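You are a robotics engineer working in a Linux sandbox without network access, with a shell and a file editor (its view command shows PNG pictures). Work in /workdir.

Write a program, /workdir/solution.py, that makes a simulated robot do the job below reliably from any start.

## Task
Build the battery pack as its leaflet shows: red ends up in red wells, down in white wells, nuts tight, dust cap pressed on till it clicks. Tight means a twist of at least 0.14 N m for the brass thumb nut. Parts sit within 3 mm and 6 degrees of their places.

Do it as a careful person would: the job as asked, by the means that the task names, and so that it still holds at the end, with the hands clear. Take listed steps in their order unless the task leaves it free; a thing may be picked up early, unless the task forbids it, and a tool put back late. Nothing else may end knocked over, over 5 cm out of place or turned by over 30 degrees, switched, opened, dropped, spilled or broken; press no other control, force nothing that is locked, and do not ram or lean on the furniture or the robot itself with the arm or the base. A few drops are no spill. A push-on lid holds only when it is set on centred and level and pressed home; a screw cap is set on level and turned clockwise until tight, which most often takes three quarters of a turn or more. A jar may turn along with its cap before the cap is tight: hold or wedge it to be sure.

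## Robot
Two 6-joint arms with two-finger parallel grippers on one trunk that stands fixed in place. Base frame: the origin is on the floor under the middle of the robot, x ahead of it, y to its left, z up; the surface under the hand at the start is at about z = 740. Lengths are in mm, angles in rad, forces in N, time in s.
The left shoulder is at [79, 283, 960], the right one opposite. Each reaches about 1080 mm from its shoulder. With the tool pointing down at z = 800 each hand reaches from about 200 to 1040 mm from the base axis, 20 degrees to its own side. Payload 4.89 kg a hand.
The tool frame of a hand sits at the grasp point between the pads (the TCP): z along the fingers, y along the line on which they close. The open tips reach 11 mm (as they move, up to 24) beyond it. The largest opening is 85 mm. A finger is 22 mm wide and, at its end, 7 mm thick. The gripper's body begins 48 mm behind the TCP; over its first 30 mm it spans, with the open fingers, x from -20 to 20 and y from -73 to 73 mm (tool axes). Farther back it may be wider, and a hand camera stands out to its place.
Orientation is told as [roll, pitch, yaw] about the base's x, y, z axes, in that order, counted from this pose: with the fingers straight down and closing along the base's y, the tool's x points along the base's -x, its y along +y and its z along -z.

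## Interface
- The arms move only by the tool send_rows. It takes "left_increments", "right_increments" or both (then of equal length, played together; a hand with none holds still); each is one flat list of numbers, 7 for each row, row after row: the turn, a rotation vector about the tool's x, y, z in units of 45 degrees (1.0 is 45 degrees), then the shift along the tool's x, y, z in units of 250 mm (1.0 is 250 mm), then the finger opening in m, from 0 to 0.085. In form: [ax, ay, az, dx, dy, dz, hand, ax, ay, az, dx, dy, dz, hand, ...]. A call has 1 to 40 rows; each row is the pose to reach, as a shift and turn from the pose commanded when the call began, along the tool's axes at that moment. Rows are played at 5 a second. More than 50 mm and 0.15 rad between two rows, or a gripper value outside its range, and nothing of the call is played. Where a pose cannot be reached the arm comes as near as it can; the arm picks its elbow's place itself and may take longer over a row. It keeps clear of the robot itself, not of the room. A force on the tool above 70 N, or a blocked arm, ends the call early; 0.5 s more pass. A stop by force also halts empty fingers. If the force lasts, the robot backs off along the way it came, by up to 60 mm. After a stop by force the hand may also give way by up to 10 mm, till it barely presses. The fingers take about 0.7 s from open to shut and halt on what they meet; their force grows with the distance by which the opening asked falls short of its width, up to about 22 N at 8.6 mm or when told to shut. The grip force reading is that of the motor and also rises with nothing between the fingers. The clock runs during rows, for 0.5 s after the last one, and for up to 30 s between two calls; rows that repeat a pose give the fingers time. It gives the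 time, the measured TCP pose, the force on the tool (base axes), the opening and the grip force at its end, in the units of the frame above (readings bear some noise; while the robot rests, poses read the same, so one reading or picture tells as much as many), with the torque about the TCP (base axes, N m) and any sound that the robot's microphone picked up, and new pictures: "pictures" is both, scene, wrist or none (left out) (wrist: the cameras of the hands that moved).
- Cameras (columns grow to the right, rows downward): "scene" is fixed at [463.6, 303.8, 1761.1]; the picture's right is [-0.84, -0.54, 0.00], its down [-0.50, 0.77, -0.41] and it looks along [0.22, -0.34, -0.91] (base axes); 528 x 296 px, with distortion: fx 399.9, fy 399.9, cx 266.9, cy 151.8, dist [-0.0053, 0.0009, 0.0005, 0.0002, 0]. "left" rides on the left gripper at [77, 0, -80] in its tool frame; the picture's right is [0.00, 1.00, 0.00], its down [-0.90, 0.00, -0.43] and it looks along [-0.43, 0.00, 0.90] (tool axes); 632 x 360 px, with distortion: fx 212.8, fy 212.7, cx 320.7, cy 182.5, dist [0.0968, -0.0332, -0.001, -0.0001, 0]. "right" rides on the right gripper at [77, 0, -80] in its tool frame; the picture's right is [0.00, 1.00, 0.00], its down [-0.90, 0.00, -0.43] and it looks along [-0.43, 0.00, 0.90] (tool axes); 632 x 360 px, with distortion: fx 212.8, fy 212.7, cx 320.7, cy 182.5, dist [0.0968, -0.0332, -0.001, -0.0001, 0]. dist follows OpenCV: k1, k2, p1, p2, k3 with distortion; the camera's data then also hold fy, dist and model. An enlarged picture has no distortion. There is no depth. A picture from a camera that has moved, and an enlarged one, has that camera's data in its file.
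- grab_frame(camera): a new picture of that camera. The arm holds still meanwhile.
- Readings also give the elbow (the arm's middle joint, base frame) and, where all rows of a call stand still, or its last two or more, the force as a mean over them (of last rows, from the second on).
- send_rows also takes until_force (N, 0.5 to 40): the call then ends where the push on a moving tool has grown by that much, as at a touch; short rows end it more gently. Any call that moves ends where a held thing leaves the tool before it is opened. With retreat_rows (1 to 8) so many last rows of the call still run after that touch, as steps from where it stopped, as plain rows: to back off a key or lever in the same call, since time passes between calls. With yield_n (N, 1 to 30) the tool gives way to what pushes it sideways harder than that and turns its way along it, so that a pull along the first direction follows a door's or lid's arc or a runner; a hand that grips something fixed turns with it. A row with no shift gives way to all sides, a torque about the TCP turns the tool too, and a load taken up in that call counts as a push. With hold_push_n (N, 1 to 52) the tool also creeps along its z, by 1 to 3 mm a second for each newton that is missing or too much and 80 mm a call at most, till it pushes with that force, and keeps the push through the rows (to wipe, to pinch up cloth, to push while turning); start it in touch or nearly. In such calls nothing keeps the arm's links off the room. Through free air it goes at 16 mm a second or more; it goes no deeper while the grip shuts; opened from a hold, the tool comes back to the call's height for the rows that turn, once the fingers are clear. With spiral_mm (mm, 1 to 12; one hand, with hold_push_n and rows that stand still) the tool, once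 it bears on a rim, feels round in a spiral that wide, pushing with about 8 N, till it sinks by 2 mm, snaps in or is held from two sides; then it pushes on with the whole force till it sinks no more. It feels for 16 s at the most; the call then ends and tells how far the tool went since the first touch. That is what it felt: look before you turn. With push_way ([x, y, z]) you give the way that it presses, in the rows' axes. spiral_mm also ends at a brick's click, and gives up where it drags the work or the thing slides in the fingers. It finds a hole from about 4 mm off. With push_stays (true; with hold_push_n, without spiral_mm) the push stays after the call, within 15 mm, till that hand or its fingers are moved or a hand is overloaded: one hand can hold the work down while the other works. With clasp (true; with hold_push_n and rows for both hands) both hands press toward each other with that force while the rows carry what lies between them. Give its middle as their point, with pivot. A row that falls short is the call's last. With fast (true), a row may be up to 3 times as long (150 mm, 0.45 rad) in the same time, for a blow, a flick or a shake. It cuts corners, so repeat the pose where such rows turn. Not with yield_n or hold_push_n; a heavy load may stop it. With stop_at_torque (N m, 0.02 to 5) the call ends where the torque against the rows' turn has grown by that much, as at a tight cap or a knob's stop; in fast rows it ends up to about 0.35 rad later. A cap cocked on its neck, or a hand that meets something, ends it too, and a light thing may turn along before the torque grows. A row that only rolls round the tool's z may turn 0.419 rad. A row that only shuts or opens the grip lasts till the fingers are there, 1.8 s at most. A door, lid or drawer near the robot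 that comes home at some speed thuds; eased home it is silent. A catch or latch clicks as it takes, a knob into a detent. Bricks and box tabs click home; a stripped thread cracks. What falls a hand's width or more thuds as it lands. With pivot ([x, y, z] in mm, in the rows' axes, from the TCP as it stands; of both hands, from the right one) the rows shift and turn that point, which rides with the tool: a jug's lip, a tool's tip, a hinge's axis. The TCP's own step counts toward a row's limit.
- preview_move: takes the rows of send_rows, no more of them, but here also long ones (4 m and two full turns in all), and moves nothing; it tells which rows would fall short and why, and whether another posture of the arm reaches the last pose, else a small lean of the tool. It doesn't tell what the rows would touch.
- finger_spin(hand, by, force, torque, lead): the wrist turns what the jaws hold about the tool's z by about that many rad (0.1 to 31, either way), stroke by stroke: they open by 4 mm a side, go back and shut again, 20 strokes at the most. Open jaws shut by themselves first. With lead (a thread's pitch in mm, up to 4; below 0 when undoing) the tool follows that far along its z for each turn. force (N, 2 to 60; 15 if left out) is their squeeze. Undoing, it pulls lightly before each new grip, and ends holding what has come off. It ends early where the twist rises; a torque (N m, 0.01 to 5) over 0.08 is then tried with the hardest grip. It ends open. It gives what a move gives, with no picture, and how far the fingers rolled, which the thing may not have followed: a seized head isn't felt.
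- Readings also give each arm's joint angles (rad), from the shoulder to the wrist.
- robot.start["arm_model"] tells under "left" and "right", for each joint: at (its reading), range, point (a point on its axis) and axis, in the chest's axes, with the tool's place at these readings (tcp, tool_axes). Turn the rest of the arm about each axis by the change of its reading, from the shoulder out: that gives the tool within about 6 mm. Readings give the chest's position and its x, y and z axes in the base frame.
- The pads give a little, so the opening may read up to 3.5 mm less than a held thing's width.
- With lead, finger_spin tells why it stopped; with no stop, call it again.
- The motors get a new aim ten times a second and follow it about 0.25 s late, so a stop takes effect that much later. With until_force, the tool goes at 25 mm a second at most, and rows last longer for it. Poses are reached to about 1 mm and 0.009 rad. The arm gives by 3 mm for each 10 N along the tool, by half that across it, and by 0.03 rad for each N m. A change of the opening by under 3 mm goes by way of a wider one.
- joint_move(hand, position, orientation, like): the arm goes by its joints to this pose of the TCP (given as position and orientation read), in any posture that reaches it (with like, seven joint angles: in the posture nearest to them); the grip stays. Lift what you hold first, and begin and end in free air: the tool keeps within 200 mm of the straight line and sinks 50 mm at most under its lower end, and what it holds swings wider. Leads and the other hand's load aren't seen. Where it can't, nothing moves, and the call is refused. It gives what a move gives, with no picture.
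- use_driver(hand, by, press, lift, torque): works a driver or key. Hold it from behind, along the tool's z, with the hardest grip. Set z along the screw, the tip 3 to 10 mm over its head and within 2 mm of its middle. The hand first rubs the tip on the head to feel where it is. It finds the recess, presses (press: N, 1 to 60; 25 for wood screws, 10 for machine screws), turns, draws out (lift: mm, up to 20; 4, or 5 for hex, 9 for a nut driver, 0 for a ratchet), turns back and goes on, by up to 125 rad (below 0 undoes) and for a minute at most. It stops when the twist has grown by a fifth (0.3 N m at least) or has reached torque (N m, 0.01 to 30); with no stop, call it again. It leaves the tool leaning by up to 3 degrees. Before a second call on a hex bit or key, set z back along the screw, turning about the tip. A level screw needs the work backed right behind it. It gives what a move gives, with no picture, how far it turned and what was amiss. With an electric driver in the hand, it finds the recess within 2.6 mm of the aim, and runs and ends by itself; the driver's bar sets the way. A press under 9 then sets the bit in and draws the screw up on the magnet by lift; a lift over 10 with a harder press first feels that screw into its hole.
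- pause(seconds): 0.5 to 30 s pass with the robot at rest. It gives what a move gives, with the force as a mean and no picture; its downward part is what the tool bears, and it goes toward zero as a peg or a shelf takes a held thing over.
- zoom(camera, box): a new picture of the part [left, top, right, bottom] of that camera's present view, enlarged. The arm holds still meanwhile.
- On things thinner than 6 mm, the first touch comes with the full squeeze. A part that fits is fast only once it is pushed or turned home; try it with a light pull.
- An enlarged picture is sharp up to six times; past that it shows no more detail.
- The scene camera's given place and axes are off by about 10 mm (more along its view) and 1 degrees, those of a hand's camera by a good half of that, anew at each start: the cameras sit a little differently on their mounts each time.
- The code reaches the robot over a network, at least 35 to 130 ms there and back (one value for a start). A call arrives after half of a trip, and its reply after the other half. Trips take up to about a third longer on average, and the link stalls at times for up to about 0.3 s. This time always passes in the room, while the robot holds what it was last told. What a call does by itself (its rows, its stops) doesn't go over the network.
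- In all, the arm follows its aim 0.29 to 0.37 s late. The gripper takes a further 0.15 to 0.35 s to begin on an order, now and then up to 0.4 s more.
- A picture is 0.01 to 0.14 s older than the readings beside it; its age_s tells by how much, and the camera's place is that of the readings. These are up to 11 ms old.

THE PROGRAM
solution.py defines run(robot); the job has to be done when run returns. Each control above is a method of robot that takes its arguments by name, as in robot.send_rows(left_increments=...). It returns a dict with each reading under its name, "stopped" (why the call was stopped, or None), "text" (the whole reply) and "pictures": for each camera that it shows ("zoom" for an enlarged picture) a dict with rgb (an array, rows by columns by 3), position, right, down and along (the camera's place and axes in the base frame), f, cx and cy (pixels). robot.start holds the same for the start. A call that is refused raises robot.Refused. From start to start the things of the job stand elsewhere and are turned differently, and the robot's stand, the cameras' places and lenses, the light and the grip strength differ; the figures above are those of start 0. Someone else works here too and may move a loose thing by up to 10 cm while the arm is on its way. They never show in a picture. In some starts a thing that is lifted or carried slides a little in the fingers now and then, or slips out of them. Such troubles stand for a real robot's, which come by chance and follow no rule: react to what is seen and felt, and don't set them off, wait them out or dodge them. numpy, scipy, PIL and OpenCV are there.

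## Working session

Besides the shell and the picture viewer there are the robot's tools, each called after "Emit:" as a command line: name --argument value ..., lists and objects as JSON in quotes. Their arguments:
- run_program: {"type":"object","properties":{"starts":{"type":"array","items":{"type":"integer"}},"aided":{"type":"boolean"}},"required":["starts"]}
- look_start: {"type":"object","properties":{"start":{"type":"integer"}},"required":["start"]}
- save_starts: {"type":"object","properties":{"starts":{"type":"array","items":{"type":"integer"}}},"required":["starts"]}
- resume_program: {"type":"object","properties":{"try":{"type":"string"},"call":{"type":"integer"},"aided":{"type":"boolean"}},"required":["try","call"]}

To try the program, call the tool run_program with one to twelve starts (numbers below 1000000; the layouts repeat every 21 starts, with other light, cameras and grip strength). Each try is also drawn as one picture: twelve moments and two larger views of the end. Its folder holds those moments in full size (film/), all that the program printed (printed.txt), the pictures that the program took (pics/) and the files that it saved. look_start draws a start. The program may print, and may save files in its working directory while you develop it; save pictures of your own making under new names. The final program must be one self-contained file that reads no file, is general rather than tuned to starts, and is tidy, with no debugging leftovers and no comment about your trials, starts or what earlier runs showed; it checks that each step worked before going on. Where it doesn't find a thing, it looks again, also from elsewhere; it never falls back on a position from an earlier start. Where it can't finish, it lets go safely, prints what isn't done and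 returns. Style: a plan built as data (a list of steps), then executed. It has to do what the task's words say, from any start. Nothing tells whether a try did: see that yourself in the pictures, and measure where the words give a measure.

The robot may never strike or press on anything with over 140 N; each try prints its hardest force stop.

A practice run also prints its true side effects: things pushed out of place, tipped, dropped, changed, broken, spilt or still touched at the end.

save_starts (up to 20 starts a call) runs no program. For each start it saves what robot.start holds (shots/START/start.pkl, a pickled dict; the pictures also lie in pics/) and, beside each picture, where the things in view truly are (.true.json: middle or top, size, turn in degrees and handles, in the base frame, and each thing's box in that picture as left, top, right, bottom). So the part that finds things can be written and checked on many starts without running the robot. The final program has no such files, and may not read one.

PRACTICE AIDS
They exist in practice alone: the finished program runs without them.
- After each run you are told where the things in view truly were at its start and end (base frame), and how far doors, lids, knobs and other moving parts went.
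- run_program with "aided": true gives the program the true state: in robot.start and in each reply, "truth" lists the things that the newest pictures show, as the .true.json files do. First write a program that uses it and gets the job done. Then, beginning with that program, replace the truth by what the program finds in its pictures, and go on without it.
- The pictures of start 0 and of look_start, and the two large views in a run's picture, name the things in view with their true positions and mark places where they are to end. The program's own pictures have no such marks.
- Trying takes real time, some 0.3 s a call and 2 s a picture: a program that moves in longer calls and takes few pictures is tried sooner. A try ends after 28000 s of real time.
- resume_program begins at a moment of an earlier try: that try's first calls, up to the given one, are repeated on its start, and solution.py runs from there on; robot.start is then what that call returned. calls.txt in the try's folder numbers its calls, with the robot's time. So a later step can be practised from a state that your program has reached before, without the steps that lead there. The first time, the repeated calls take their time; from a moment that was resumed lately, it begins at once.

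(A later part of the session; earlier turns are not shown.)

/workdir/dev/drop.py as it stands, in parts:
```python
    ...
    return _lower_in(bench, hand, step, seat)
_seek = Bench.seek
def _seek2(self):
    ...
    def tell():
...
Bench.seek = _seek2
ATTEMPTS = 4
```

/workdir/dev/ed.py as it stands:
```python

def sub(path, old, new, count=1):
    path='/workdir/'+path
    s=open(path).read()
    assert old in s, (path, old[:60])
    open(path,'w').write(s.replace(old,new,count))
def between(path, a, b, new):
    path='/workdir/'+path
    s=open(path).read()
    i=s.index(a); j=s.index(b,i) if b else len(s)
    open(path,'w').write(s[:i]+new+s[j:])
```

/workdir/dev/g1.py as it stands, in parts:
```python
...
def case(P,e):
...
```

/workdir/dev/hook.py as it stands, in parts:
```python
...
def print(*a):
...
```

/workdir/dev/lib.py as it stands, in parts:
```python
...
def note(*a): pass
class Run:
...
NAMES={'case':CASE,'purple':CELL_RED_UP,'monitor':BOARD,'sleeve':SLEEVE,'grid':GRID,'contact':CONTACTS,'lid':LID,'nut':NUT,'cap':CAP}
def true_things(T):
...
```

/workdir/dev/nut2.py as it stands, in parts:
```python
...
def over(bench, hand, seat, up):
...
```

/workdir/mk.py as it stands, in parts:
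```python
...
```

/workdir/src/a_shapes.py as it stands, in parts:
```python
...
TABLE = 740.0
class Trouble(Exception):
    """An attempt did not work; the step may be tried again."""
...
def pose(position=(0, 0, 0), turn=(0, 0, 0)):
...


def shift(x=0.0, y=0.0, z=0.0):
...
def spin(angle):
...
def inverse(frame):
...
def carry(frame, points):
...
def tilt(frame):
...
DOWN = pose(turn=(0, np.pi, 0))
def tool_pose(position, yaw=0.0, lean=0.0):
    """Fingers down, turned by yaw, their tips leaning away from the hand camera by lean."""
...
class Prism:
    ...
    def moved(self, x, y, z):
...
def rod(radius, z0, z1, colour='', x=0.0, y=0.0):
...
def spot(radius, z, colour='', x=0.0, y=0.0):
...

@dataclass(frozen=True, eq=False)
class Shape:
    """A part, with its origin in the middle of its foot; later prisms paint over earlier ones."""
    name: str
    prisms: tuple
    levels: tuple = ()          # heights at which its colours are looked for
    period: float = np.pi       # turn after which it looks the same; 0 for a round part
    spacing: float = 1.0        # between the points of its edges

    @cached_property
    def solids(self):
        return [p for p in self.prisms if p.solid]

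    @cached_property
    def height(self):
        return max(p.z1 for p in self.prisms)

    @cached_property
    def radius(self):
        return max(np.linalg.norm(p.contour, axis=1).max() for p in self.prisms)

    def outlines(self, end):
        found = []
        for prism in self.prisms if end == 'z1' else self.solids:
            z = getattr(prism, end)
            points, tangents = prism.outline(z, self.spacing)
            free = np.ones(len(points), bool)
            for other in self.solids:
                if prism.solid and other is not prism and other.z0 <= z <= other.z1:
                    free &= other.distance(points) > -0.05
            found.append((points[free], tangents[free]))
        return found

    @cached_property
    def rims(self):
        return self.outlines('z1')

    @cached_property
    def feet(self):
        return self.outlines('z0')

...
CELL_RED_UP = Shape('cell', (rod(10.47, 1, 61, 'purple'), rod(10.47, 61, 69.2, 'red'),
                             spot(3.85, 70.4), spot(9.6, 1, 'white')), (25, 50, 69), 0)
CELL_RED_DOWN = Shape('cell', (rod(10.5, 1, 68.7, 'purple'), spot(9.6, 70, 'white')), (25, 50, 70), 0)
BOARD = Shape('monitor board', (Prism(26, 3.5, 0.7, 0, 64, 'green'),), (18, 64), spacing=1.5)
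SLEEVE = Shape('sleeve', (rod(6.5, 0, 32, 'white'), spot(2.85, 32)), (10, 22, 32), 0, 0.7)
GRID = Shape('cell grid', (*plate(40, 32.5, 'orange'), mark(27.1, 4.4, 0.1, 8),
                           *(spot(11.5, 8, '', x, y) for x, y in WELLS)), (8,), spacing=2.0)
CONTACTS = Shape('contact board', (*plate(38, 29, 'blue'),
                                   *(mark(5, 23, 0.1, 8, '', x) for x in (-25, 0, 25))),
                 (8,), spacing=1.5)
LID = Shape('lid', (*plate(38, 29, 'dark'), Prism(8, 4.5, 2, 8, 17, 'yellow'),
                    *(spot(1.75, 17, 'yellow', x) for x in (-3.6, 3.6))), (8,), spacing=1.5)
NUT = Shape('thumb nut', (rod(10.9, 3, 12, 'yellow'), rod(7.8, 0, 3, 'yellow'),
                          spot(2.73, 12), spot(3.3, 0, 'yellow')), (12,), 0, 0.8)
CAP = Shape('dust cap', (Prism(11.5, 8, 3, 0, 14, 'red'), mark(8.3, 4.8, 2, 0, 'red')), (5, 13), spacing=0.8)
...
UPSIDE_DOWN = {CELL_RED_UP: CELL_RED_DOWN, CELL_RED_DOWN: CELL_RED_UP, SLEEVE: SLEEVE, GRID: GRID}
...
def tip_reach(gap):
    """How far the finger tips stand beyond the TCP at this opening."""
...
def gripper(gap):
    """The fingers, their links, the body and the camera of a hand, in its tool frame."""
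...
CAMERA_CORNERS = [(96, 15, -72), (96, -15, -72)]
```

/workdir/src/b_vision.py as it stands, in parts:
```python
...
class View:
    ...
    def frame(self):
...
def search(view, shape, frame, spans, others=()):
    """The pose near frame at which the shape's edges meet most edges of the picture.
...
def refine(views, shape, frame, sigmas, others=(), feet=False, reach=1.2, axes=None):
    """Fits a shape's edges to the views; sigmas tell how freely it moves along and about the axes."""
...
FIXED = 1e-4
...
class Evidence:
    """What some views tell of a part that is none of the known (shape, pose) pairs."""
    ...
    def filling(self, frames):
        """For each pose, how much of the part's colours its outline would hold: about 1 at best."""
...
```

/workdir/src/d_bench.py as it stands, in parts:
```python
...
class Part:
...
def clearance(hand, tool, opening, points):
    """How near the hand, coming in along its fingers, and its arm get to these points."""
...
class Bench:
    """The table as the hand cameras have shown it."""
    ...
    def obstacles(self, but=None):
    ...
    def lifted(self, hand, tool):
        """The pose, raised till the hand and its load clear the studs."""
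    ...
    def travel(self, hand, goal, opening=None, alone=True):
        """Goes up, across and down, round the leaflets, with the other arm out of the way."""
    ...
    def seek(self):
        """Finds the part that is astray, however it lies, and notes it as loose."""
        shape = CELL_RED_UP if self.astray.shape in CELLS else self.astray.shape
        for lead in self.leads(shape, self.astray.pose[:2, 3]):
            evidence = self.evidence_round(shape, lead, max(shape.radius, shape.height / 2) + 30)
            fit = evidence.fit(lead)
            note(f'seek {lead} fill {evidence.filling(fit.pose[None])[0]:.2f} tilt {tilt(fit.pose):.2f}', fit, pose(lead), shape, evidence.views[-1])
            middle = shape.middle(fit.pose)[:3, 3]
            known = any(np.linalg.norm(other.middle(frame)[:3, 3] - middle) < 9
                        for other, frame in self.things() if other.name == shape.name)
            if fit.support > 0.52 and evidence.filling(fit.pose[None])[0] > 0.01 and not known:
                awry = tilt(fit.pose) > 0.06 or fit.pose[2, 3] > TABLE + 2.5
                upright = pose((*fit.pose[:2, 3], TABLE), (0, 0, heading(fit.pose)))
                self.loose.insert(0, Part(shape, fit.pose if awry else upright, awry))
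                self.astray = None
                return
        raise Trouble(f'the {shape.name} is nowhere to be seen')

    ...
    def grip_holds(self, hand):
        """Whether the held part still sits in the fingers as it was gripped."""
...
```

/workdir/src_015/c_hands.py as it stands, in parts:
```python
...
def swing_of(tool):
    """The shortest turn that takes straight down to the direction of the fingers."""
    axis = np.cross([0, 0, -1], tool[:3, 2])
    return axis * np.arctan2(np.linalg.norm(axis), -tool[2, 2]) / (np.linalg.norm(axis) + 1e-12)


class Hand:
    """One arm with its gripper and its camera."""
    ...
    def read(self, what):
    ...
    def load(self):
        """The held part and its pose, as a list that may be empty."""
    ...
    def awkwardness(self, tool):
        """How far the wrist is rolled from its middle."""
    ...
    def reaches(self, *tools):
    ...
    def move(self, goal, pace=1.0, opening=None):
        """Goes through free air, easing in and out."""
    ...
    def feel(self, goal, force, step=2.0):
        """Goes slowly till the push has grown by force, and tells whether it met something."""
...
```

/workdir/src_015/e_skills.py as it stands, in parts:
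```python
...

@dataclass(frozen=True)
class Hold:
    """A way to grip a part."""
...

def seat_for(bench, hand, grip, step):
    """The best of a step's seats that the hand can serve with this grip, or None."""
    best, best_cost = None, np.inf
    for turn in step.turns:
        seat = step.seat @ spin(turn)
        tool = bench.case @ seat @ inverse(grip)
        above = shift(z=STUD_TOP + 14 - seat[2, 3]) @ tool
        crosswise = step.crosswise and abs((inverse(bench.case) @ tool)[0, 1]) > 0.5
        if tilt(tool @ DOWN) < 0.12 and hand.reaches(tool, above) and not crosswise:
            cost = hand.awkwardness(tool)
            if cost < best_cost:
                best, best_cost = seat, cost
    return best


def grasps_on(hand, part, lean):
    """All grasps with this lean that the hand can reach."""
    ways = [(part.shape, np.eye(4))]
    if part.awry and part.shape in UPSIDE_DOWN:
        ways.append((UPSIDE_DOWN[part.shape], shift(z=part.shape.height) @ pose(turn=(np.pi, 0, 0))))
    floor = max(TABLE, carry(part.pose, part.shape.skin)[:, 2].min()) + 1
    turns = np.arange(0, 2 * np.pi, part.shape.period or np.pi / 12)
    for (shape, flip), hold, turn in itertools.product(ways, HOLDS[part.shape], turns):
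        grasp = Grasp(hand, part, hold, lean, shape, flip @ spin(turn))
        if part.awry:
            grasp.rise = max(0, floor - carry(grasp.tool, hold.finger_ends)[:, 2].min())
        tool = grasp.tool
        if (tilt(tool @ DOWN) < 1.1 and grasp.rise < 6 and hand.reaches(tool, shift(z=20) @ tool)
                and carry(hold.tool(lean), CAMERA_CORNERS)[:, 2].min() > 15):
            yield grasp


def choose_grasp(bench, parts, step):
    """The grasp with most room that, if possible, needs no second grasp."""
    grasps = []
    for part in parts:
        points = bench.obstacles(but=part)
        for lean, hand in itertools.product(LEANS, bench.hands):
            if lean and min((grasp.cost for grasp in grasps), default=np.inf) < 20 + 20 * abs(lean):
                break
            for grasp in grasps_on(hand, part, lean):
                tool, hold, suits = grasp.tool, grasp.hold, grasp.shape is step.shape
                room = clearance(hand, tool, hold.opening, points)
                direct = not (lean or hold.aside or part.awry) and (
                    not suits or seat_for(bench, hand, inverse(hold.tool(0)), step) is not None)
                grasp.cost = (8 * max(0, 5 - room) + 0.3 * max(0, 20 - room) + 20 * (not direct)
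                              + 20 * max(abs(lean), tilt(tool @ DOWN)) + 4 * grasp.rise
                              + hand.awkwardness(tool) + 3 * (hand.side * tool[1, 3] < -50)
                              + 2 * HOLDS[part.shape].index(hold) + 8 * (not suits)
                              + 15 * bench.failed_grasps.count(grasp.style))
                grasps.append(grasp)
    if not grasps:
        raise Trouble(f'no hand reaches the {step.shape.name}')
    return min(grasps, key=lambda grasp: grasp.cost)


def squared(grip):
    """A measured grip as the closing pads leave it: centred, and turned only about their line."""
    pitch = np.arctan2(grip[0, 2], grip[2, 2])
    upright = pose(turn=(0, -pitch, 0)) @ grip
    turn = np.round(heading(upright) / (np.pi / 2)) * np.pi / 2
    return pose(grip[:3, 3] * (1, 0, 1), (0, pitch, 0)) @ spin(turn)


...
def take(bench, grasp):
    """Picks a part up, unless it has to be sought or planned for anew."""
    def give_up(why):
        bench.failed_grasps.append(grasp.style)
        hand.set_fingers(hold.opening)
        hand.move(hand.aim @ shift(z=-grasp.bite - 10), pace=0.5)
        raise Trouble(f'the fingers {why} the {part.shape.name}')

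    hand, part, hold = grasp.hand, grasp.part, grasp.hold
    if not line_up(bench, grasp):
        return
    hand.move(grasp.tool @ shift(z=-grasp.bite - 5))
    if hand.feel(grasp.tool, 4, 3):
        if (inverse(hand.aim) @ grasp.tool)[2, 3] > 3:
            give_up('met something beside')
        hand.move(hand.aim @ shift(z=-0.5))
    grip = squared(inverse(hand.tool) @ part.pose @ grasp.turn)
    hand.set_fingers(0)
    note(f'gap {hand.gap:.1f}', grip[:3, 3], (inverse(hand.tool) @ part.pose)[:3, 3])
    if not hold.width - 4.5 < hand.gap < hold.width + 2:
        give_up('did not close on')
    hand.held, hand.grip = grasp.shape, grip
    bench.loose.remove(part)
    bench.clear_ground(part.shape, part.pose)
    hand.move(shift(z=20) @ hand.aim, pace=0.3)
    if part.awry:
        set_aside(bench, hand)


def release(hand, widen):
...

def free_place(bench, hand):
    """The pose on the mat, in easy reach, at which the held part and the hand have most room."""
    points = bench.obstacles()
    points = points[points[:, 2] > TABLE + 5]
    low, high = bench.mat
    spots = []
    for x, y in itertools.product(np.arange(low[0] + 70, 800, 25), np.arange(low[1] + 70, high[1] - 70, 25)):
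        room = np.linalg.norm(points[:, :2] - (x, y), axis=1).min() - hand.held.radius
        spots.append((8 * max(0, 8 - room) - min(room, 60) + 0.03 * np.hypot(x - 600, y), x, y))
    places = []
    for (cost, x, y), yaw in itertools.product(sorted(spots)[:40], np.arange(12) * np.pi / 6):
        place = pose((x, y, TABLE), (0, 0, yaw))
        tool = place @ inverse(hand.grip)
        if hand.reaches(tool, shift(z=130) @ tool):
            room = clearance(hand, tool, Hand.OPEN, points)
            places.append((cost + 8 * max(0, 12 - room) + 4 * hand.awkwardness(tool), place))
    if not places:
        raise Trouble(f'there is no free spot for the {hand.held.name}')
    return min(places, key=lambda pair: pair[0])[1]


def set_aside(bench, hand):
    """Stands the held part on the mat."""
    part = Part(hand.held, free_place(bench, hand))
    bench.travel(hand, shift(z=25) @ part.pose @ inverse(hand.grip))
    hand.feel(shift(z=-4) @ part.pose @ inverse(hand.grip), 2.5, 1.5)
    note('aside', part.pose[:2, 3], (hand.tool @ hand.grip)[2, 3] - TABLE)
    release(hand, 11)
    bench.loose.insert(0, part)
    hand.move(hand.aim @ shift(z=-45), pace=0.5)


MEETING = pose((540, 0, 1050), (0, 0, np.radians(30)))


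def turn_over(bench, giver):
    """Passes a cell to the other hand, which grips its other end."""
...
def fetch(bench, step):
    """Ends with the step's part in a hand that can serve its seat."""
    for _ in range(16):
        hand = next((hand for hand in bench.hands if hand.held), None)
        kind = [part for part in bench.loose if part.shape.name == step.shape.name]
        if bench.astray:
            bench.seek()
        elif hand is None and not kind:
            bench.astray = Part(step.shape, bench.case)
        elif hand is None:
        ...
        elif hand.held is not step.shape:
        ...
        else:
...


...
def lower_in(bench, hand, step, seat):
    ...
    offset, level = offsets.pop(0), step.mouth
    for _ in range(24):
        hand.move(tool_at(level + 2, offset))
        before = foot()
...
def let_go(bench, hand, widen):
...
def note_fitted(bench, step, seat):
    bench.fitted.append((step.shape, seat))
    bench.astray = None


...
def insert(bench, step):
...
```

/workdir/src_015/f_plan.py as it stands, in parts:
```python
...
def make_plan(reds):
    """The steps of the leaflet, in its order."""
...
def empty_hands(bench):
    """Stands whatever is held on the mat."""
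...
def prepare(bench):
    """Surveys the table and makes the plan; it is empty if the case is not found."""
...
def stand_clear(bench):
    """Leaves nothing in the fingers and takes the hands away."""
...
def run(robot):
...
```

```bash
cd /workdir/dev; cat > n1.py <<'E'
from lib import *
R=Run('016_start7')
f=pose((521.2,-18.5,740))
V=[R[i] for i in (157,158,159,160,167,168)]
out=[]
for rc,h,rh,rb in itertools.product((7.2,7.5),(3.5,4,4.5),(3.4,3.7),(10.6,10.9)):
    S=Shape('n',(rod(rb,h,12,'yellow'),rod(rc,0,h,'yellow'),spot(2.73,12),spot(rh,0)),(12,),0,0.8)
    g=f@shift(z=12.5)@pose(turn=(np.pi,0,0))
    fit=refine(V,S,g,(2,2,1,FIXED,FIXED,FIXED),(),True)
    out.append((round(fit.support,2),rc,h,rh,rb,fit.pose[2,3].round(1)))
print([tuple(map(float,o)) for o in sorted(out)[-6:]])
E
python3 n1.py; cd ..; python3 - <<'E'
import sys; sys.path.insert(0,'dev')
from ed import *
between('src/e_skills.py','@dataclass(frozen=True)\nclass Hold:','def seat_for(','''@dataclass(frozen=True, eq=False)
class Hold:
    """A way to grip a part."""
    width: float
    tips: float             # height of the finger tips over the part's foot
    turn: float = 0.0       # from the part's y to the line on which the fingers close
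    aside: float = 0.0      # from the part's middle, across that line
    forward: float = 0.0    # the same, growing with the lean
    footing: np.ndarray = field(default_factory=pose)       # the side of the part that counts as its foot

    def tool(self, lean):
        tips = (np.copysign(self.aside, lean) + self.forward * np.sin(lean), 0,
                self.tips * np.cos(lean) + 11 * abs(np.sin(lean)))
        return self.footing @ spin(self.turn) @ tool_pose(tips, 0, lean) @ shift(z=-tip_reach(self.width))

    @property
    def finger_ends(self):
        """The corners of the finger tips, open and closed, in the tool frame."""
        return [(x, y * (gap / 2 + 7), tip_reach(gap))
                for gap in (self.width, self.opening) for x in (11, -11) for y in (1, -1)]

    @property
    def opening(self):
        return min(self.width + 13, Hand.OPEN)


def plate_holds(length, width):
    return [Hold(width, 1.3), Hold(length, 1.3, np.pi / 2, 27)]


HOLDS = {CELL_RED_UP: [Hold(21, 51)], CELL_RED_DOWN: [Hold(21, 51)],
         BOARD: [Hold(7, 58.5), Hold(52, 50, np.pi / 2)], SLEEVE: [Hold(13, 12)],
         GRID: plate_holds(80, 65), CONTACTS: plate_holds(76, 58), LID: plate_holds(76, 58),
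         NUT: [Hold(22, 3, forward=8.5)], CAP: [Hold(16, 5), Hold(23, 5, np.pi / 2)]}
LEANS = (0, 0.15, -0.15, 0.3, -0.3, 0.45, -0.45, 0.6, -0.6, 0.8, -0.8, 1.0, -1.0)
MOST_LEAN, HOVER = 1.1, 105
TIGHT, SNUG, TIGHTENING = 0.15, 0.06, 0.19      # twists in N m


@lru_cache
def makeshift_holds(shape):
    """Holds from below and from the side, with which a fallen part is tipped over or moved."""
    holds = [replace(hold, footing=shape.flip) for hold in HOLDS[shape] if shape not in UPSIDE_DOWN]
    for quarter in (0, np.pi / 2)[:1 + bool(shape.period)]:
        half, thickness = carry(spin(-quarter), shape.skin)[:, 1].max(), shape.levels[-1]
        side = spin(quarter) @ pose((0, -half, thickness / 2), (-np.pi / 2, 0, 0))
        holds += [Hold(thickness, max(1.3, 2 * half - 18), turn, footing=side) for turn in (0, np.pi)]
    return holds


def most_upright(shape, grip):
    """The pose on the level 0, as upright as the hand allows, in which it can let go of a part."""
    swing, rest = swing_of(inverse(grip)), np.eye(4)
    excess = 1 - MOST_LEAN / max(np.linalg.norm(swing), MOST_LEAN)
    for share in np.linspace(excess, 1, 20) if excess else ():
        rest = pose(turn=-share * swing) @ shift(z=-shape.height / 2)
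        rest = shift(z=-carry(rest, shape.skin)[:, 2].min()) @ rest
        tool, width = rest @ inverse(grip), min(2 * np.abs(carry(grip, shape.skin)[:, 1]).max(), 80)
        if (carry(tool, gripper(round(width)).skin)[:, 2].min() > 0.3
                and carry(tool, CAMERA_CORNERS)[:, 2].min() > 12):
            break
    return rest


@dataclass
class Grasp:
    hand: Hand
    part: Part
    hold: Hold
    lean: float
    shape: Shape            # what the part is in the hand, which may take it upside down
    turn: np.ndarray        # from the part's frame to that shape's
    rise: float = 0.0       # to keep the finger tips off what the part lies on
    cost: float = 0.0

    @property
    def tool(self):
        return shift(z=self.rise) @ self.part.pose @ self.turn @ self.hold.tool(self.lean)

    @property
    def bite(self):
        """How far the part stands behind the finger tips."""
        local = carry(inverse(self.tool) @ self.part.pose, self.part.shape.skin)
        return tip_reach(self.hold.width) - local[np.abs(local[:, 0]) < 25, 2].min()

    @property
    def style(self):
        return self.shape, self.hold, self.lean


@lru_cache(None)
def tilt_left(shape, hold, lean):
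    """How far from upright a part is when it is put down after this kind of grasp."""
    return tilt(most_upright(shape, inverse(hold.tool(lean))))


''')
between('src/e_skills.py','def grasps_on(','def squared(','''def grasps_on(hand, part, lean):
    """All grasps with this lean that the hand can reach."""
    ways, holds = [(part.shape, np.eye(4))], HOLDS[part.shape]
    if part.awry:
        holds = holds + makeshift_holds(part.shape)
        if part.shape in UPSIDE_DOWN:
            ways.append((UPSIDE_DOWN[part.shape], pose((0, 0, part.shape.height), (np.pi, 0, 0))))
    floor = max(TABLE, carry(part.pose, part.shape.skin)[:, 2].min()) + 1
    turns = np.arange(0, 2 * np.pi, part.shape.period or np.pi / 12)
    for (shape, flip), (rank, hold), turn in itertools.product(ways, enumerate(holds), turns):
        grasp = Grasp(hand, part, hold, lean, shape, flip @ spin(turn))
        if part.awry:
            grasp.rise = max(0, floor - carry(grasp.tool, hold.finger_ends)[:, 2].min())
        tool, left = grasp.tool, tilt_left(shape, hold, lean)
        if (tilt(tool @ DOWN) < MOST_LEAN and grasp.rise < 6 and hand.reaches(tool, shift(z=20) @ tool)
                and (left or carry(hold.tool(lean), CAMERA_CORNERS)[:, 2].min() > 15)):
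            grasp.cost = 2 * min(rank, 1) + 4 * grasp.rise + (20 + 45 * left if left else 0)
            yield grasp


def choose_grasp(bench, parts, step):
    """The grasp with most room that, if possible, needs no second grasp."""
    grasps = []
    for part in parts:
        points = bench.obstacles(but=part)
        for lean, hand in itertools.product(LEANS, bench.hands):
            if lean and min((grasp.cost for grasp in grasps), default=np.inf) < 20 + 20 * abs(lean):
                break
            for grasp in grasps_on(hand, part, lean):
                tool, hold, suits = grasp.tool, grasp.hold, grasp.shape is step.shape
                room = clearance(hand, tool, hold.opening, points)
                direct = not (lean or hold.aside or part.awry) and (
                    not suits or seat_for(bench, hand, inverse(hold.tool(0)), step) is not None)
                grasp.cost += (8 * max(0, 5 - room) + 0.3 * max(0, 20 - room) + 20 * (not direct)
                               + 20 * max(abs(lean), tilt(tool @ DOWN)) + 8 * (not suits)
                               + hand.awkwardness(tool) + 3 * (hand.side * tool[1, 3] < -50)
                               + 15 * bench.failed_grasps.count(grasp.style))
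                grasps.append(grasp)
    if not grasps:
        raise Trouble(f'no hand reaches the {step.shape.name}')
    return min(grasps, key=lambda grasp: grasp.cost)


''')
sub('src/e_skills.py',"    grip = squared(inverse(hand.tool) @ part.pose @ grasp.turn)\n","    grip = squared(inverse(hand.tool) @ part.pose @ grasp.turn @ hold.footing) @ inverse(hold.footing)\n")
between('src/e_skills.py','def free_place(','MEETING = ','''def free_place(bench, hand):
    """The pose on the mat, in easy reach, at which the held part and the hand have most room."""
    points, rest = bench.obstacles(), most_upright(hand.held, hand.grip)
    points = points[points[:, 2] > TABLE + 5]
    low, high = bench.mat
    spots = []
    for x, y in itertools.product(np.arange(low[0] + 70, 800, 25), np.arange(low[1] + 70, high[1] - 70, 25)):
        room = np.linalg.norm(points[:, :2] - (x, y), axis=1).min() - hand.held.radius
        spots.append((8 * max(0, 8 - room) - min(room, 60) + 0.03 * np.hypot(x - 600, y), x, y))
    places = []
    for (cost, x, y), yaw in itertools.product(sorted(spots)[:40], np.arange(12) * np.pi / 6):
        place = pose((x, y, TABLE), (0, 0, yaw)) @ rest
        tool = place @ inverse(hand.grip)
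        if hand.reaches(tool, shift(z=130) @ tool, tool @ shift(z=-70)):
            room = clearance(hand, tool, Hand.OPEN, points)
            places.append((cost + 8 * max(0, 12 - room) + 4 * hand.awkwardness(tool), place))
    if not places:
        raise Trouble(f'there is no free spot for the {hand.held.name}')
    return min(places, key=lambda pair: pair[0])[1]


def set_aside(bench, hand):
    """Stands the held part on the mat; one that cannot be stood upright has to be looked at again."""
    part = Part(hand.held, free_place(bench, hand))
    bench.travel(hand, shift(z=25) @ part.pose @ inverse(hand.grip))
    hand.feel(shift(z=-4) @ part.pose @ inverse(hand.grip), 2.5, 1.5)
    note('aside', part.pose[:2, 3], (hand.tool @ hand.grip - part.pose)[2, 3], tilt(part.pose))
    release(hand, 11)
    if tilt(part.pose):
        bench.astray = part
    else:
        bench.loose.insert(0, part)
    hand.move(hand.aim @ shift(z=-65), pace=0.5)


''')
sub('src/e_skills.py',"    for _ in range(16):\n        hand = next","    for _ in range(24):\n        hand = next")
E
cd dev; cat > g4.py <<'E'
from lib import *
np.set_printoptions(precision=2,suppress=True,linewidth=200)
for S in (CELL_RED_UP,BOARD,SLEEVE,GRID,LID,NUT,CAP):
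    for h in makeshift_holds(S):
        print(S.name,h.width,round(h.tips,1),round(h.turn,1),round(tilt(h.footing),1),np.array([tilt_left(S,h,l) for l in (-1,-0.6,0,0.6,0.8,1)]))
E
python3 g4.py
```

```text
[(0.78, 7.2, 3.5, 3.7, 10.6, 753.1), (0.79, 7.5, 4.0, 3.7, 10.6, 753.5), (0.8, 7.2, 3.5, 3.4, 10.6, 753.1), (0.82, 7.5, 4.0, 3.4, 10.6, 753.4), (0.83, 7.5, 3.5, 3.7, 10.6, 753.2), (0.85, 7.5, 3.5, 3.4, 10.6, 753.2)]
cell 69 2.5 0 1.6 [0.76 0.82 1.34 0.82 0.76 0.76]
cell 69 2.5 3.1 1.6 [0.76 0.82 1.34 0.82 0.76 0.76]
monitor board 7 58.5 0.0 3.1 [1.22 1.67 0.   1.44 1.24 1.04]
monitor board 52 50 1.6 3.1 [1.68 1.79 0.   1.73 1.24 1.04]
monitor board 64 1.3 0 1.6 [0.53 0.59 1.46 0.59 0.53 0.53]
monitor board 64 1.3 3.1 1.6 [0.53 0.59 1.46 0.59 0.53 0.53]
monitor board 64 34.0 0 1.6 [0.59 0.53 0.47 0.53 0.53 0.59]
monitor board 64 34.0 3.1 1.6 [0.59 0.53 0.47 0.53 0.53 0.59]
sleeve 32 1.3 0 1.6 [0.82 0.82 1.46 0.82 0.82 0.82]
sleeve 32 1.3 3.1 1.6 [0.82 0.82 1.46 0.82 0.82 0.82]
cell grid 8 47.0 0 1.6 [0.53 0.53 0.53 0.53 0.53 0.53]
cell grid 8 47.0 3.1 1.6 [0.53 0.53 0.53 0.53 0.53 0.53]
cell grid 8 98.0 0 1.6 [0.53 0.47 0.47 0.47 0.53 0.53]
cell grid 8 98.0 3.1 1.6 [0.53 0.47 0.47 0.47 0.53 0.53]
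lid 58 1.3 0.0 3.1 [1.1  1.44 0.   1.44 1.24 1.04]
lid 76 1.3 1.6 3.1 [1.74 2.02 0.   2.02 1.88 1.74]
lid 8 40.0 0 1.6 [0.53 0.53 0.59 0.53 0.53 0.53]
lid 8 40.0 3.1 1.6 [0.53 0.53 0.59 0.53 0.53 0.53]
lid 8 98.0 0 1.6 [0.59 0.47 0.47 0.47 0.53 0.59]
lid 8 98.0 3.1 1.6 [0.59 0.47 0.47 0.47 0.53 0.59]
thumb nut 22 3 0.0 3.1 [1.74 1.85 0.   1.9  1.82 1.74]
thumb nut 12 3.7 0 1.6 [0.82 0.88 1.28 0.88 0.82 0.82]
thumb nut 12 3.7 3.1 1.6 [0.82 0.88 1.28 0.88 0.82 0.82]
dust cap 16 5 0.0 3.1 [1.39 1.79 0.   1.44 1.24 1.04]
dust cap 23 5 1.6 3.1 [1.39 1.79 0.   1.67 1.59 1.39]
dust cap 13 1.3 0 1.6 [0.7  0.76 1.46 0.76 0.7  0.7 ]
dust cap 13 1.3 3.1 1.6 [0.7  0.76 1.46 0.76 0.7  0.7 ]
dust cap 13 5.0 0 1.6 [0.7  0.76 1.05 0.7  0.7  0.7 ]
dust cap 13 5.0 3.1 1.6 [0.7  0.7  1.05 0.76 0.7  0.7 ]
```

```bash
cd /workdir; python3 - <<'E'
import sys; sys.path.insert(0,'dev')
from ed import *
sub('src/a_shapes.py',"rod(10.9, 3, 12, 'yellow'), rod(7.8, 0, 3, 'yellow'),\n                          spot(2.73, 12), spot(3.3, 0, 'yellow'))","rod(10.8, 3.3, 12, 'yellow'), rod(7.5, 0, 3.3, 'yellow'),\n                          spot(2.73, 12), spot(3.4, 0, 'yellow'))")
sub('src/c_hands.py',"axis = np.cross([0, 0, -1], tool[:3, 2])","axis = np.cross([0, 0, -1], tool[:3, 2]) + 1e-9 * tool[:3, 1]")
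sub('src/c_hands.py'," / (np.linalg.norm(axis) + 1e-12)"," / np.linalg.norm(axis)")
sub('src/e_skills.py','''def makeshift_holds(shape):
    """Holds from below and from the side, with which a fallen part is tipped over or moved."""
    holds = [replace(hold, footing=shape.flip) for hold in HOLDS[shape] if shape not in UPSIDE_DOWN]
    for quarter''','''def holds_from_below(shape):
    """Holds with which a part that lies on its head is tipped over."""
    return [replace(hold, footing=shape.flip) for hold in HOLDS[shape] if shape not in UPSIDE_DOWN]


@lru_cache
def holds_from_the_side(shape):
    """Holds by foot and top, with which a fallen part is taken out of a corner."""
    holds = []
    for quarter''')
sub('src/e_skills.py',"holds = holds + makeshift_holds(part.shape)","holds = holds + (holds_from_below(part.shape) if lean else holds_from_the_side(part.shape))")
sub('src/e_skills.py','''
    @property
    def style(self):
        return self.shape, self.hold, self.lean
''','')
sub('src/e_skills.py',"+ 15 * bench.failed_grasps.count(grasp.style))","+ sum(15 * (old.hold is hold) * (1 + (old.lean == lean))\n                                     for old in bench.failed_grasps))")
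sub('src/e_skills.py',"bench.failed_grasps.append(grasp.style)","bench.failed_grasps.append(grasp)")
sub('src/e_skills.py',"    bench.fitted.append((step.shape, seat))\n    bench.astray = None","    bench.fitted.append((step.shape, seat))\n    bench.astray, bench.failed_grasps = None, []")
E
cd dev; cat > k6.py <<'E'
"""refit every seek of a run whose lead is far from any true part of the kind"""
from lib import *
import re
cv2.setNumThreads(1)
np.set_printoptions(precision=0,suppress=True,linewidth=200)
def job(run,only,most):
    R=Run(run);name=None;seen=[]
    for l in open(R.dir+'/log.txt'):
        m=re.search(r'(?:INJECT|DROP) (.*?) \[',l)
        if m: name=m[1]
        if ' seek ' in l and re.search(only,name):
            j=int(re.search(r' v(\d+) ',l)[1]);lead=np.array(re.findall(r'\[(.*?)\]',l)[0].split(),float)
            shape=[s for s in NAMES.values() if s.name==name][0]
            ts=[x[2] for x in true_things([t for e in R.L[j-3:j+1] for t in e['truth']]) if x[0].name==name]
            if any(np.linalg.norm(t['centre']-lead)<40 for t in ts) or any(np.linalg.norm(lead-s)<25 for s in seen) or len(seen)>=most: continue
            seen.append(lead)
            known=[(globals()[n],f) for n,f in R.L[j]['known']]
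            ev=Evidence([R[n] for n in range(j-3,j+1)],shape,known);f=ev.fit(lead)
            early=Evidence([R[n] for n in range(10)],shape,[])
            print(run[-1],name,lead,f'sup {f.support:.2f}/{f.count} fill {ev.filling(f.pose[None])[0]:.2f} early {early.filling(f.pose[None])[0]:.2f}',flush=True)
if __name__=='__main__':
    from multiprocessing import Pool
    Pool(2).starmap(job,[(r,sys.argv[1],10) for r in sys.argv[2:]],1)
E
OMP_NUM_THREADS=1 python3 k6.py 'sleeve' 016_start6 016_start8 | paste - -
```

```text
8 sleeve [941. 414. 745.] sup 0.42/704 fill 0.99 early 0.08	6 sleeve [690. 132. 753.] sup 0.21/750 fill 0.27 early 0.12
8 sleeve [845. 417. 745.] sup 0.41/645 fill 0.98 early 0.35	6 sleeve [890. 296. 756.] sup 0.49/723 fill 1.00 early 0.19
8 sleeve [711. 252. 785.] sup 0.21/799 fill 0.28 early 0.05	6 sleeve [910. -48. 761.] sup 0.33/752 fill 0.62 early 0.21
8 sleeve [720. 264. 756.] sup 0.19/665 fill 0.22 early 0.12	6 sleeve [931. 312. 745.] sup 0.46/724 fill 0.99 early 0.35
6 sleeve [886. 242. 756.] sup 0.33/749 fill 0.25 early 0.26	8 sleeve [794. 236. 756.] sup 0.27/751 fill 0.23 early 0.13
6 sleeve [781. 312. 745.] sup 0.52/684 fill 0.99 early -0.05	8 sleeve [1035.  412.  745.] sup 0.50/724 fill 0.98 early 0.07
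6 sleeve [926. 114. 756.] sup 0.38/750 fill 0.59 early 0.20	8 sleeve [896. 356. 756.] sup 0.42/790 fill 0.21 early 0.28
6 sleeve [850. 372. 745.] sup 0.48/750 fill 0.71 early 0.18	8 sleeve [828. 348. 756.] sup 0.21/751 fill 0.20 early 0.10
8 sleeve [957. 256. 857.] sup 0.33/752 fill 0.24 early 0.00	8 sleeve [492. 105. 793.] sup 0.23/669 fill 0.51 early 0.12
```

```bash
cd /workdir; python3 - <<'E'
import sys; sys.path.insert(0,'dev')
from ed import *
sub('src/d_bench.py',"if fit.support > 0.52 and evidence","if fit.support > 0.6 and evidence")
s=open('dev/drop.py').read()
open('dev/tell.py','w').write('\n\n'+s[s.index('_seek = Bench.seek'):s.index('ATTEMPTS = 4')])
open('dev/drop.py','w').write(s[:s.index('_seek = Bench.seek')]+'ATTEMPTS = 5\n')
E
cat > dev/tumble.py <<'E'


# ---- development: turn parts over on purpose and recover them
def _tumble(robot):
    bench = Bench(robot)
    plan = prepare(bench)
    rng = np.random.default_rng(int(bench.case[0, 3] * 7))
    kinds = [NUT, CAP, LID, CONTACTS, BOARD, NUT, CAP]
    for shape in [kinds[k] for k in rng.permutation(len(kinds))[:5]]:
        step = next(s for s in plan if s.shape is shape)
        note('==', shape.name)
        try:
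            options = [(clearance(h, g.tool, g.hold.opening, bench.obstacles(but=p)) - 5 * h.awkwardness(g.tool) - 30 * lean - 20 * bool(g.hold.aside), g)
                       for p in bench.loose if p.shape is shape for h in bench.hands for lean in (-1.0, -0.8, -0.6) for g in grasps_on(h, p, lean)
                       if clearance(h, g.tool, g.hold.opening, bench.obstacles(but=p)) > 3]
            if not options:
                continue
            grasp = max(options, key=lambda o: o[0])[1]
            take(bench, grasp)
            hand = grasp.hand
            if not hand.held:
                continue
            place = free_place(bench, hand)[:2, 3]
            tools = [tool_pose((*place, TABLE + 105), yaw, 1.1) for yaw in np.arange(12) * np.pi / 6]
            tool = max(tools, key=lambda t: clearance(hand, t, 85, bench.obstacles()) - 3 * hand.awkwardness(t))
            bench.travel(hand, tool)
            note('INJECT', shape.name, place)
            let_go(bench, hand, 25)
            hand.move(hand.aim @ shift(z=-60))
        except Trouble as trouble:
            print('setup:', trouble)
        for attempt in range(3):
            try:
                empty_hands(bench)
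                hand, seat = fetch(bench, step)
                bench.travel(hand, bench.lifted(hand, hand.aim))
                holds = bench.grip_holds(hand)
                key = shape.name
                note('RECOVERED', holds, [(*map(int, t['centre']), t['tilt']) for t in hand.link.reading.get('truth', []) if key in t['name']])
                set_aside(bench, hand)
                break
            except Trouble as trouble:
                print(shape.name, trouble)
                if isinstance(trouble, Dropped):
                    bench.astray = Part(trouble.shape, trouble.frame)
                if 'nowhere' in str(trouble):
                    break
        bench.astray = None
    stand_clear(bench)
_run = _tumble
E
python3 mk.py hook tell tumble; cd dev; cat > g5.py <<'E'
from lib import *
np.set_printoptions(precision=2,suppress=True,linewidth=200)
class Rb: start=pickle.load(open('/workdir/shots/3/start.pkl','rb'))
b=Bench(Rb);b.case=pose((600,50,740));b.mat=(np.array([400,-450.]),np.array([1000,450.]))
plan=make_plan([1,0,1,0,1,0])
for S,turn in ((NUT,(np.pi,0,0)),(NUT,(np.pi/2,0,0)),(CAP,(np.pi,0,0)),(CAP,(0,np.pi/2,0)),(CAP,(np.pi/2,0,0)),(LID,(np.pi,0.3,0)),(CONTACTS,(np.pi,0,0)),(CONTACTS,(1.1,0,0)),(CONTACTS,(1.9,0,0)),(BOARD,(np.pi/2,0,0)),(BOARD,(0,np.pi/2,0)),(BOARD,(np.pi,0,0)),(CELL_RED_UP,(np.pi/2,0,0))):
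  for yaw in (0,1.5):
    f=pose((700,-150,0),(0,0,yaw))@pose(turn=turn);f=shift(z=740-carry(f,S.skin)[:,2].min())@f
    p=Part(S,f,True);b.loose=[p];t=time.time()
    g=choose_grasp(b,[p],next(s for s in plan if s.shape is S));h=g.hand
    h.held,h.grip=g.shape,inverse(g.tool)@f@g.turn;b.loose=[]
    pl=free_place(b,h);h.held=None
    print(S.name,np.array(turn),h.name,'w',g.hold.width,'lean',g.lean,f'tilt {tilt(g.tool@DOWN):.2f} rise {g.rise:.1f} cost {g.cost:.0f} bite {g.bite:.0f} -> {tilt(pl):.2f} t {time.time()-t:.1f}')
E
python3 g5.py
```

```text
2168 lines
thumb nut [3.14 0.   0.  ] right w 22 lean -0.45 tilt 0.45 rise 1.6 cost 145 bite 10 -> 1.94 t 2.0
thumb nut [3.14 0.   0.  ] right w 22 lean -0.45 tilt 0.45 rise 1.6 cost 145 bite 10 -> 1.94 t 2.0
thumb nut [1.57 0.   0.  ] right w 22 lean -1.0 tilt 0.57 rise 3.5 cost 56 bite 13 -> 0.00 t 1.2
thumb nut [1.57 0.   0.  ] right w 12 lean 0 tilt 0.00 rise 0.0 cost 104 bite 18 -> 1.34 t 1.4
dust cap [3.14 0.   0.  ] right w 16 lean 0.8 tilt 0.80 rise 0.0 cost 117 bite 10 -> 1.24 t 0.9
dust cap [3.14 0.   0.  ] right w 16 lean 0.8 tilt 0.80 rise 0.0 cost 119 bite 10 -> 1.24 t 0.7
dust cap [0.   1.57 0.  ] right w 13 lean 0 tilt 0.00 rise 0.0 cost 91 bite 18 -> 1.05 t 0.9
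dust cap [0.   1.57 0.  ] right w 16 lean -0.8 tilt 0.77 rise 0.0 cost 40 bite 10 -> 0.00 t 0.8
dust cap [1.57 0.   0.  ] right w 23 lean -1.0 tilt 0.57 rise 0.0 cost 44 bite 8 -> 0.00 t 0.8
dust cap [1.57 0.   0.  ] right w 13 lean 0 tilt 0.00 rise 0.0 cost 109 bite 15 -> 1.46 t 1.0
lid [3.14 0.3  0.  ] right w 58 lean 0.8 tilt 0.80 rise 0.0 cost 116 bite 24 -> 1.24 t 1.1
lid [3.14 0.3  0.  ] right w 58 lean -1.0 tilt 1.00 rise 0.0 cost 113 bite 35 -> 1.10 t 0.9
contact board [3.14 0.   0.  ] right w 58 lean -0.8 tilt 0.80 rise 0.1 cost 117 bite 24 -> 1.30 t 0.8
contact board [3.14 0.   0.  ] right w 58 lean -1.0 tilt 1.00 rise 0.3 cost 114 bite 32 -> 1.10 t 0.8
contact board [1.1 0.  0. ] right w 76 lean -0.8 tilt 0.30 rise 0.0 cost 40 bite 24 -> 0.00 t 0.7
contact board [1.1 0.  0. ] right w 76 lean 0.6 tilt 0.50 rise 1.2 cost 39 bite 17 -> 0.00 t 0.7
contact board [1.9 0.  0. ] right w 8 lean 0 tilt 0.33 rise 0.0 cost 75 bite 18 -> 0.59 t 0.7
contact board [1.9 0.  0. ] right w 8 lean 0 tilt 0.33 rise 0.0 cost 76 bite 18 -> 0.59 t 0.7
monitor board [1.57 0.   0.  ] right w 52 lean -1.0 tilt 0.57 rise 3.4 cost 57 bite 15 -> 0.00 t 0.8
monitor board [1.57 0.   0.  ] right w 64 lean 0 tilt 0.00 rise 0.0 cost 109 bite 6 -> 1.46 t 0.8
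monitor board [0.   1.57 0.  ] right w 64 lean 0 tilt 0.00 rise 0.0 cost 65 bite 18 -> 0.47 t 0.7
monitor board [0.   1.57 0.  ] right w 7 lean 0.8 tilt 0.77 rise 0.0 cost 37 bite 29 -> 0.00 t 0.8
monitor board [3.14 0.   0.  ] right w 7 lean 1.0 tilt 1.00 rise 0.0 cost 112 bite 34 -> 1.04 t 0.9
monitor board [3.14 0.   0.  ] right w 7 lean 1.0 tilt 1.00 rise 0.0 cost 113 bite 34 -> 1.04 t 0.8
cell [1.57 0.   0.  ] right w 21 lean 0.8 tilt 0.77 rise 0.0 cost 37 bite 25 -> 0.00 t 1.4
cell [1.57 0.   0.  ] right w 21 lean -0.8 tilt 0.77 rise 0.0 cost 47 bite 25 -> 0.00 t 1.4
```

```bash
cd /workdir; python3 - <<'E'
import sys; sys.path.insert(0,'dev')
from ed import *
sub('src/e_skills.py',"(20 + 45 * left if left else 0)","(40 + 100 * max(0, left - 1) if left else 0)")
E
python3 mk.py hook tell tumble; cd dev; python3 g5.py | head -3
```

```text
2168 lines
thumb nut [3.14 0.   0.  ] right w 22 lean -0.8 tilt 0.80 rise 2.2 cost 169 bite 12 -> 1.82 t 2.2
thumb nut [3.14 0.   0.  ] right w 22 lean -0.8 tilt 0.80 rise 2.2 cost 169 bite 12 -> 1.82 t 1.6
thumb nut [1.57 0.   0.  ] right w 22 lean -1.0 tilt 0.57 rise 3.5 cost 56 bite 13 -> 0.00 t 1.3
```

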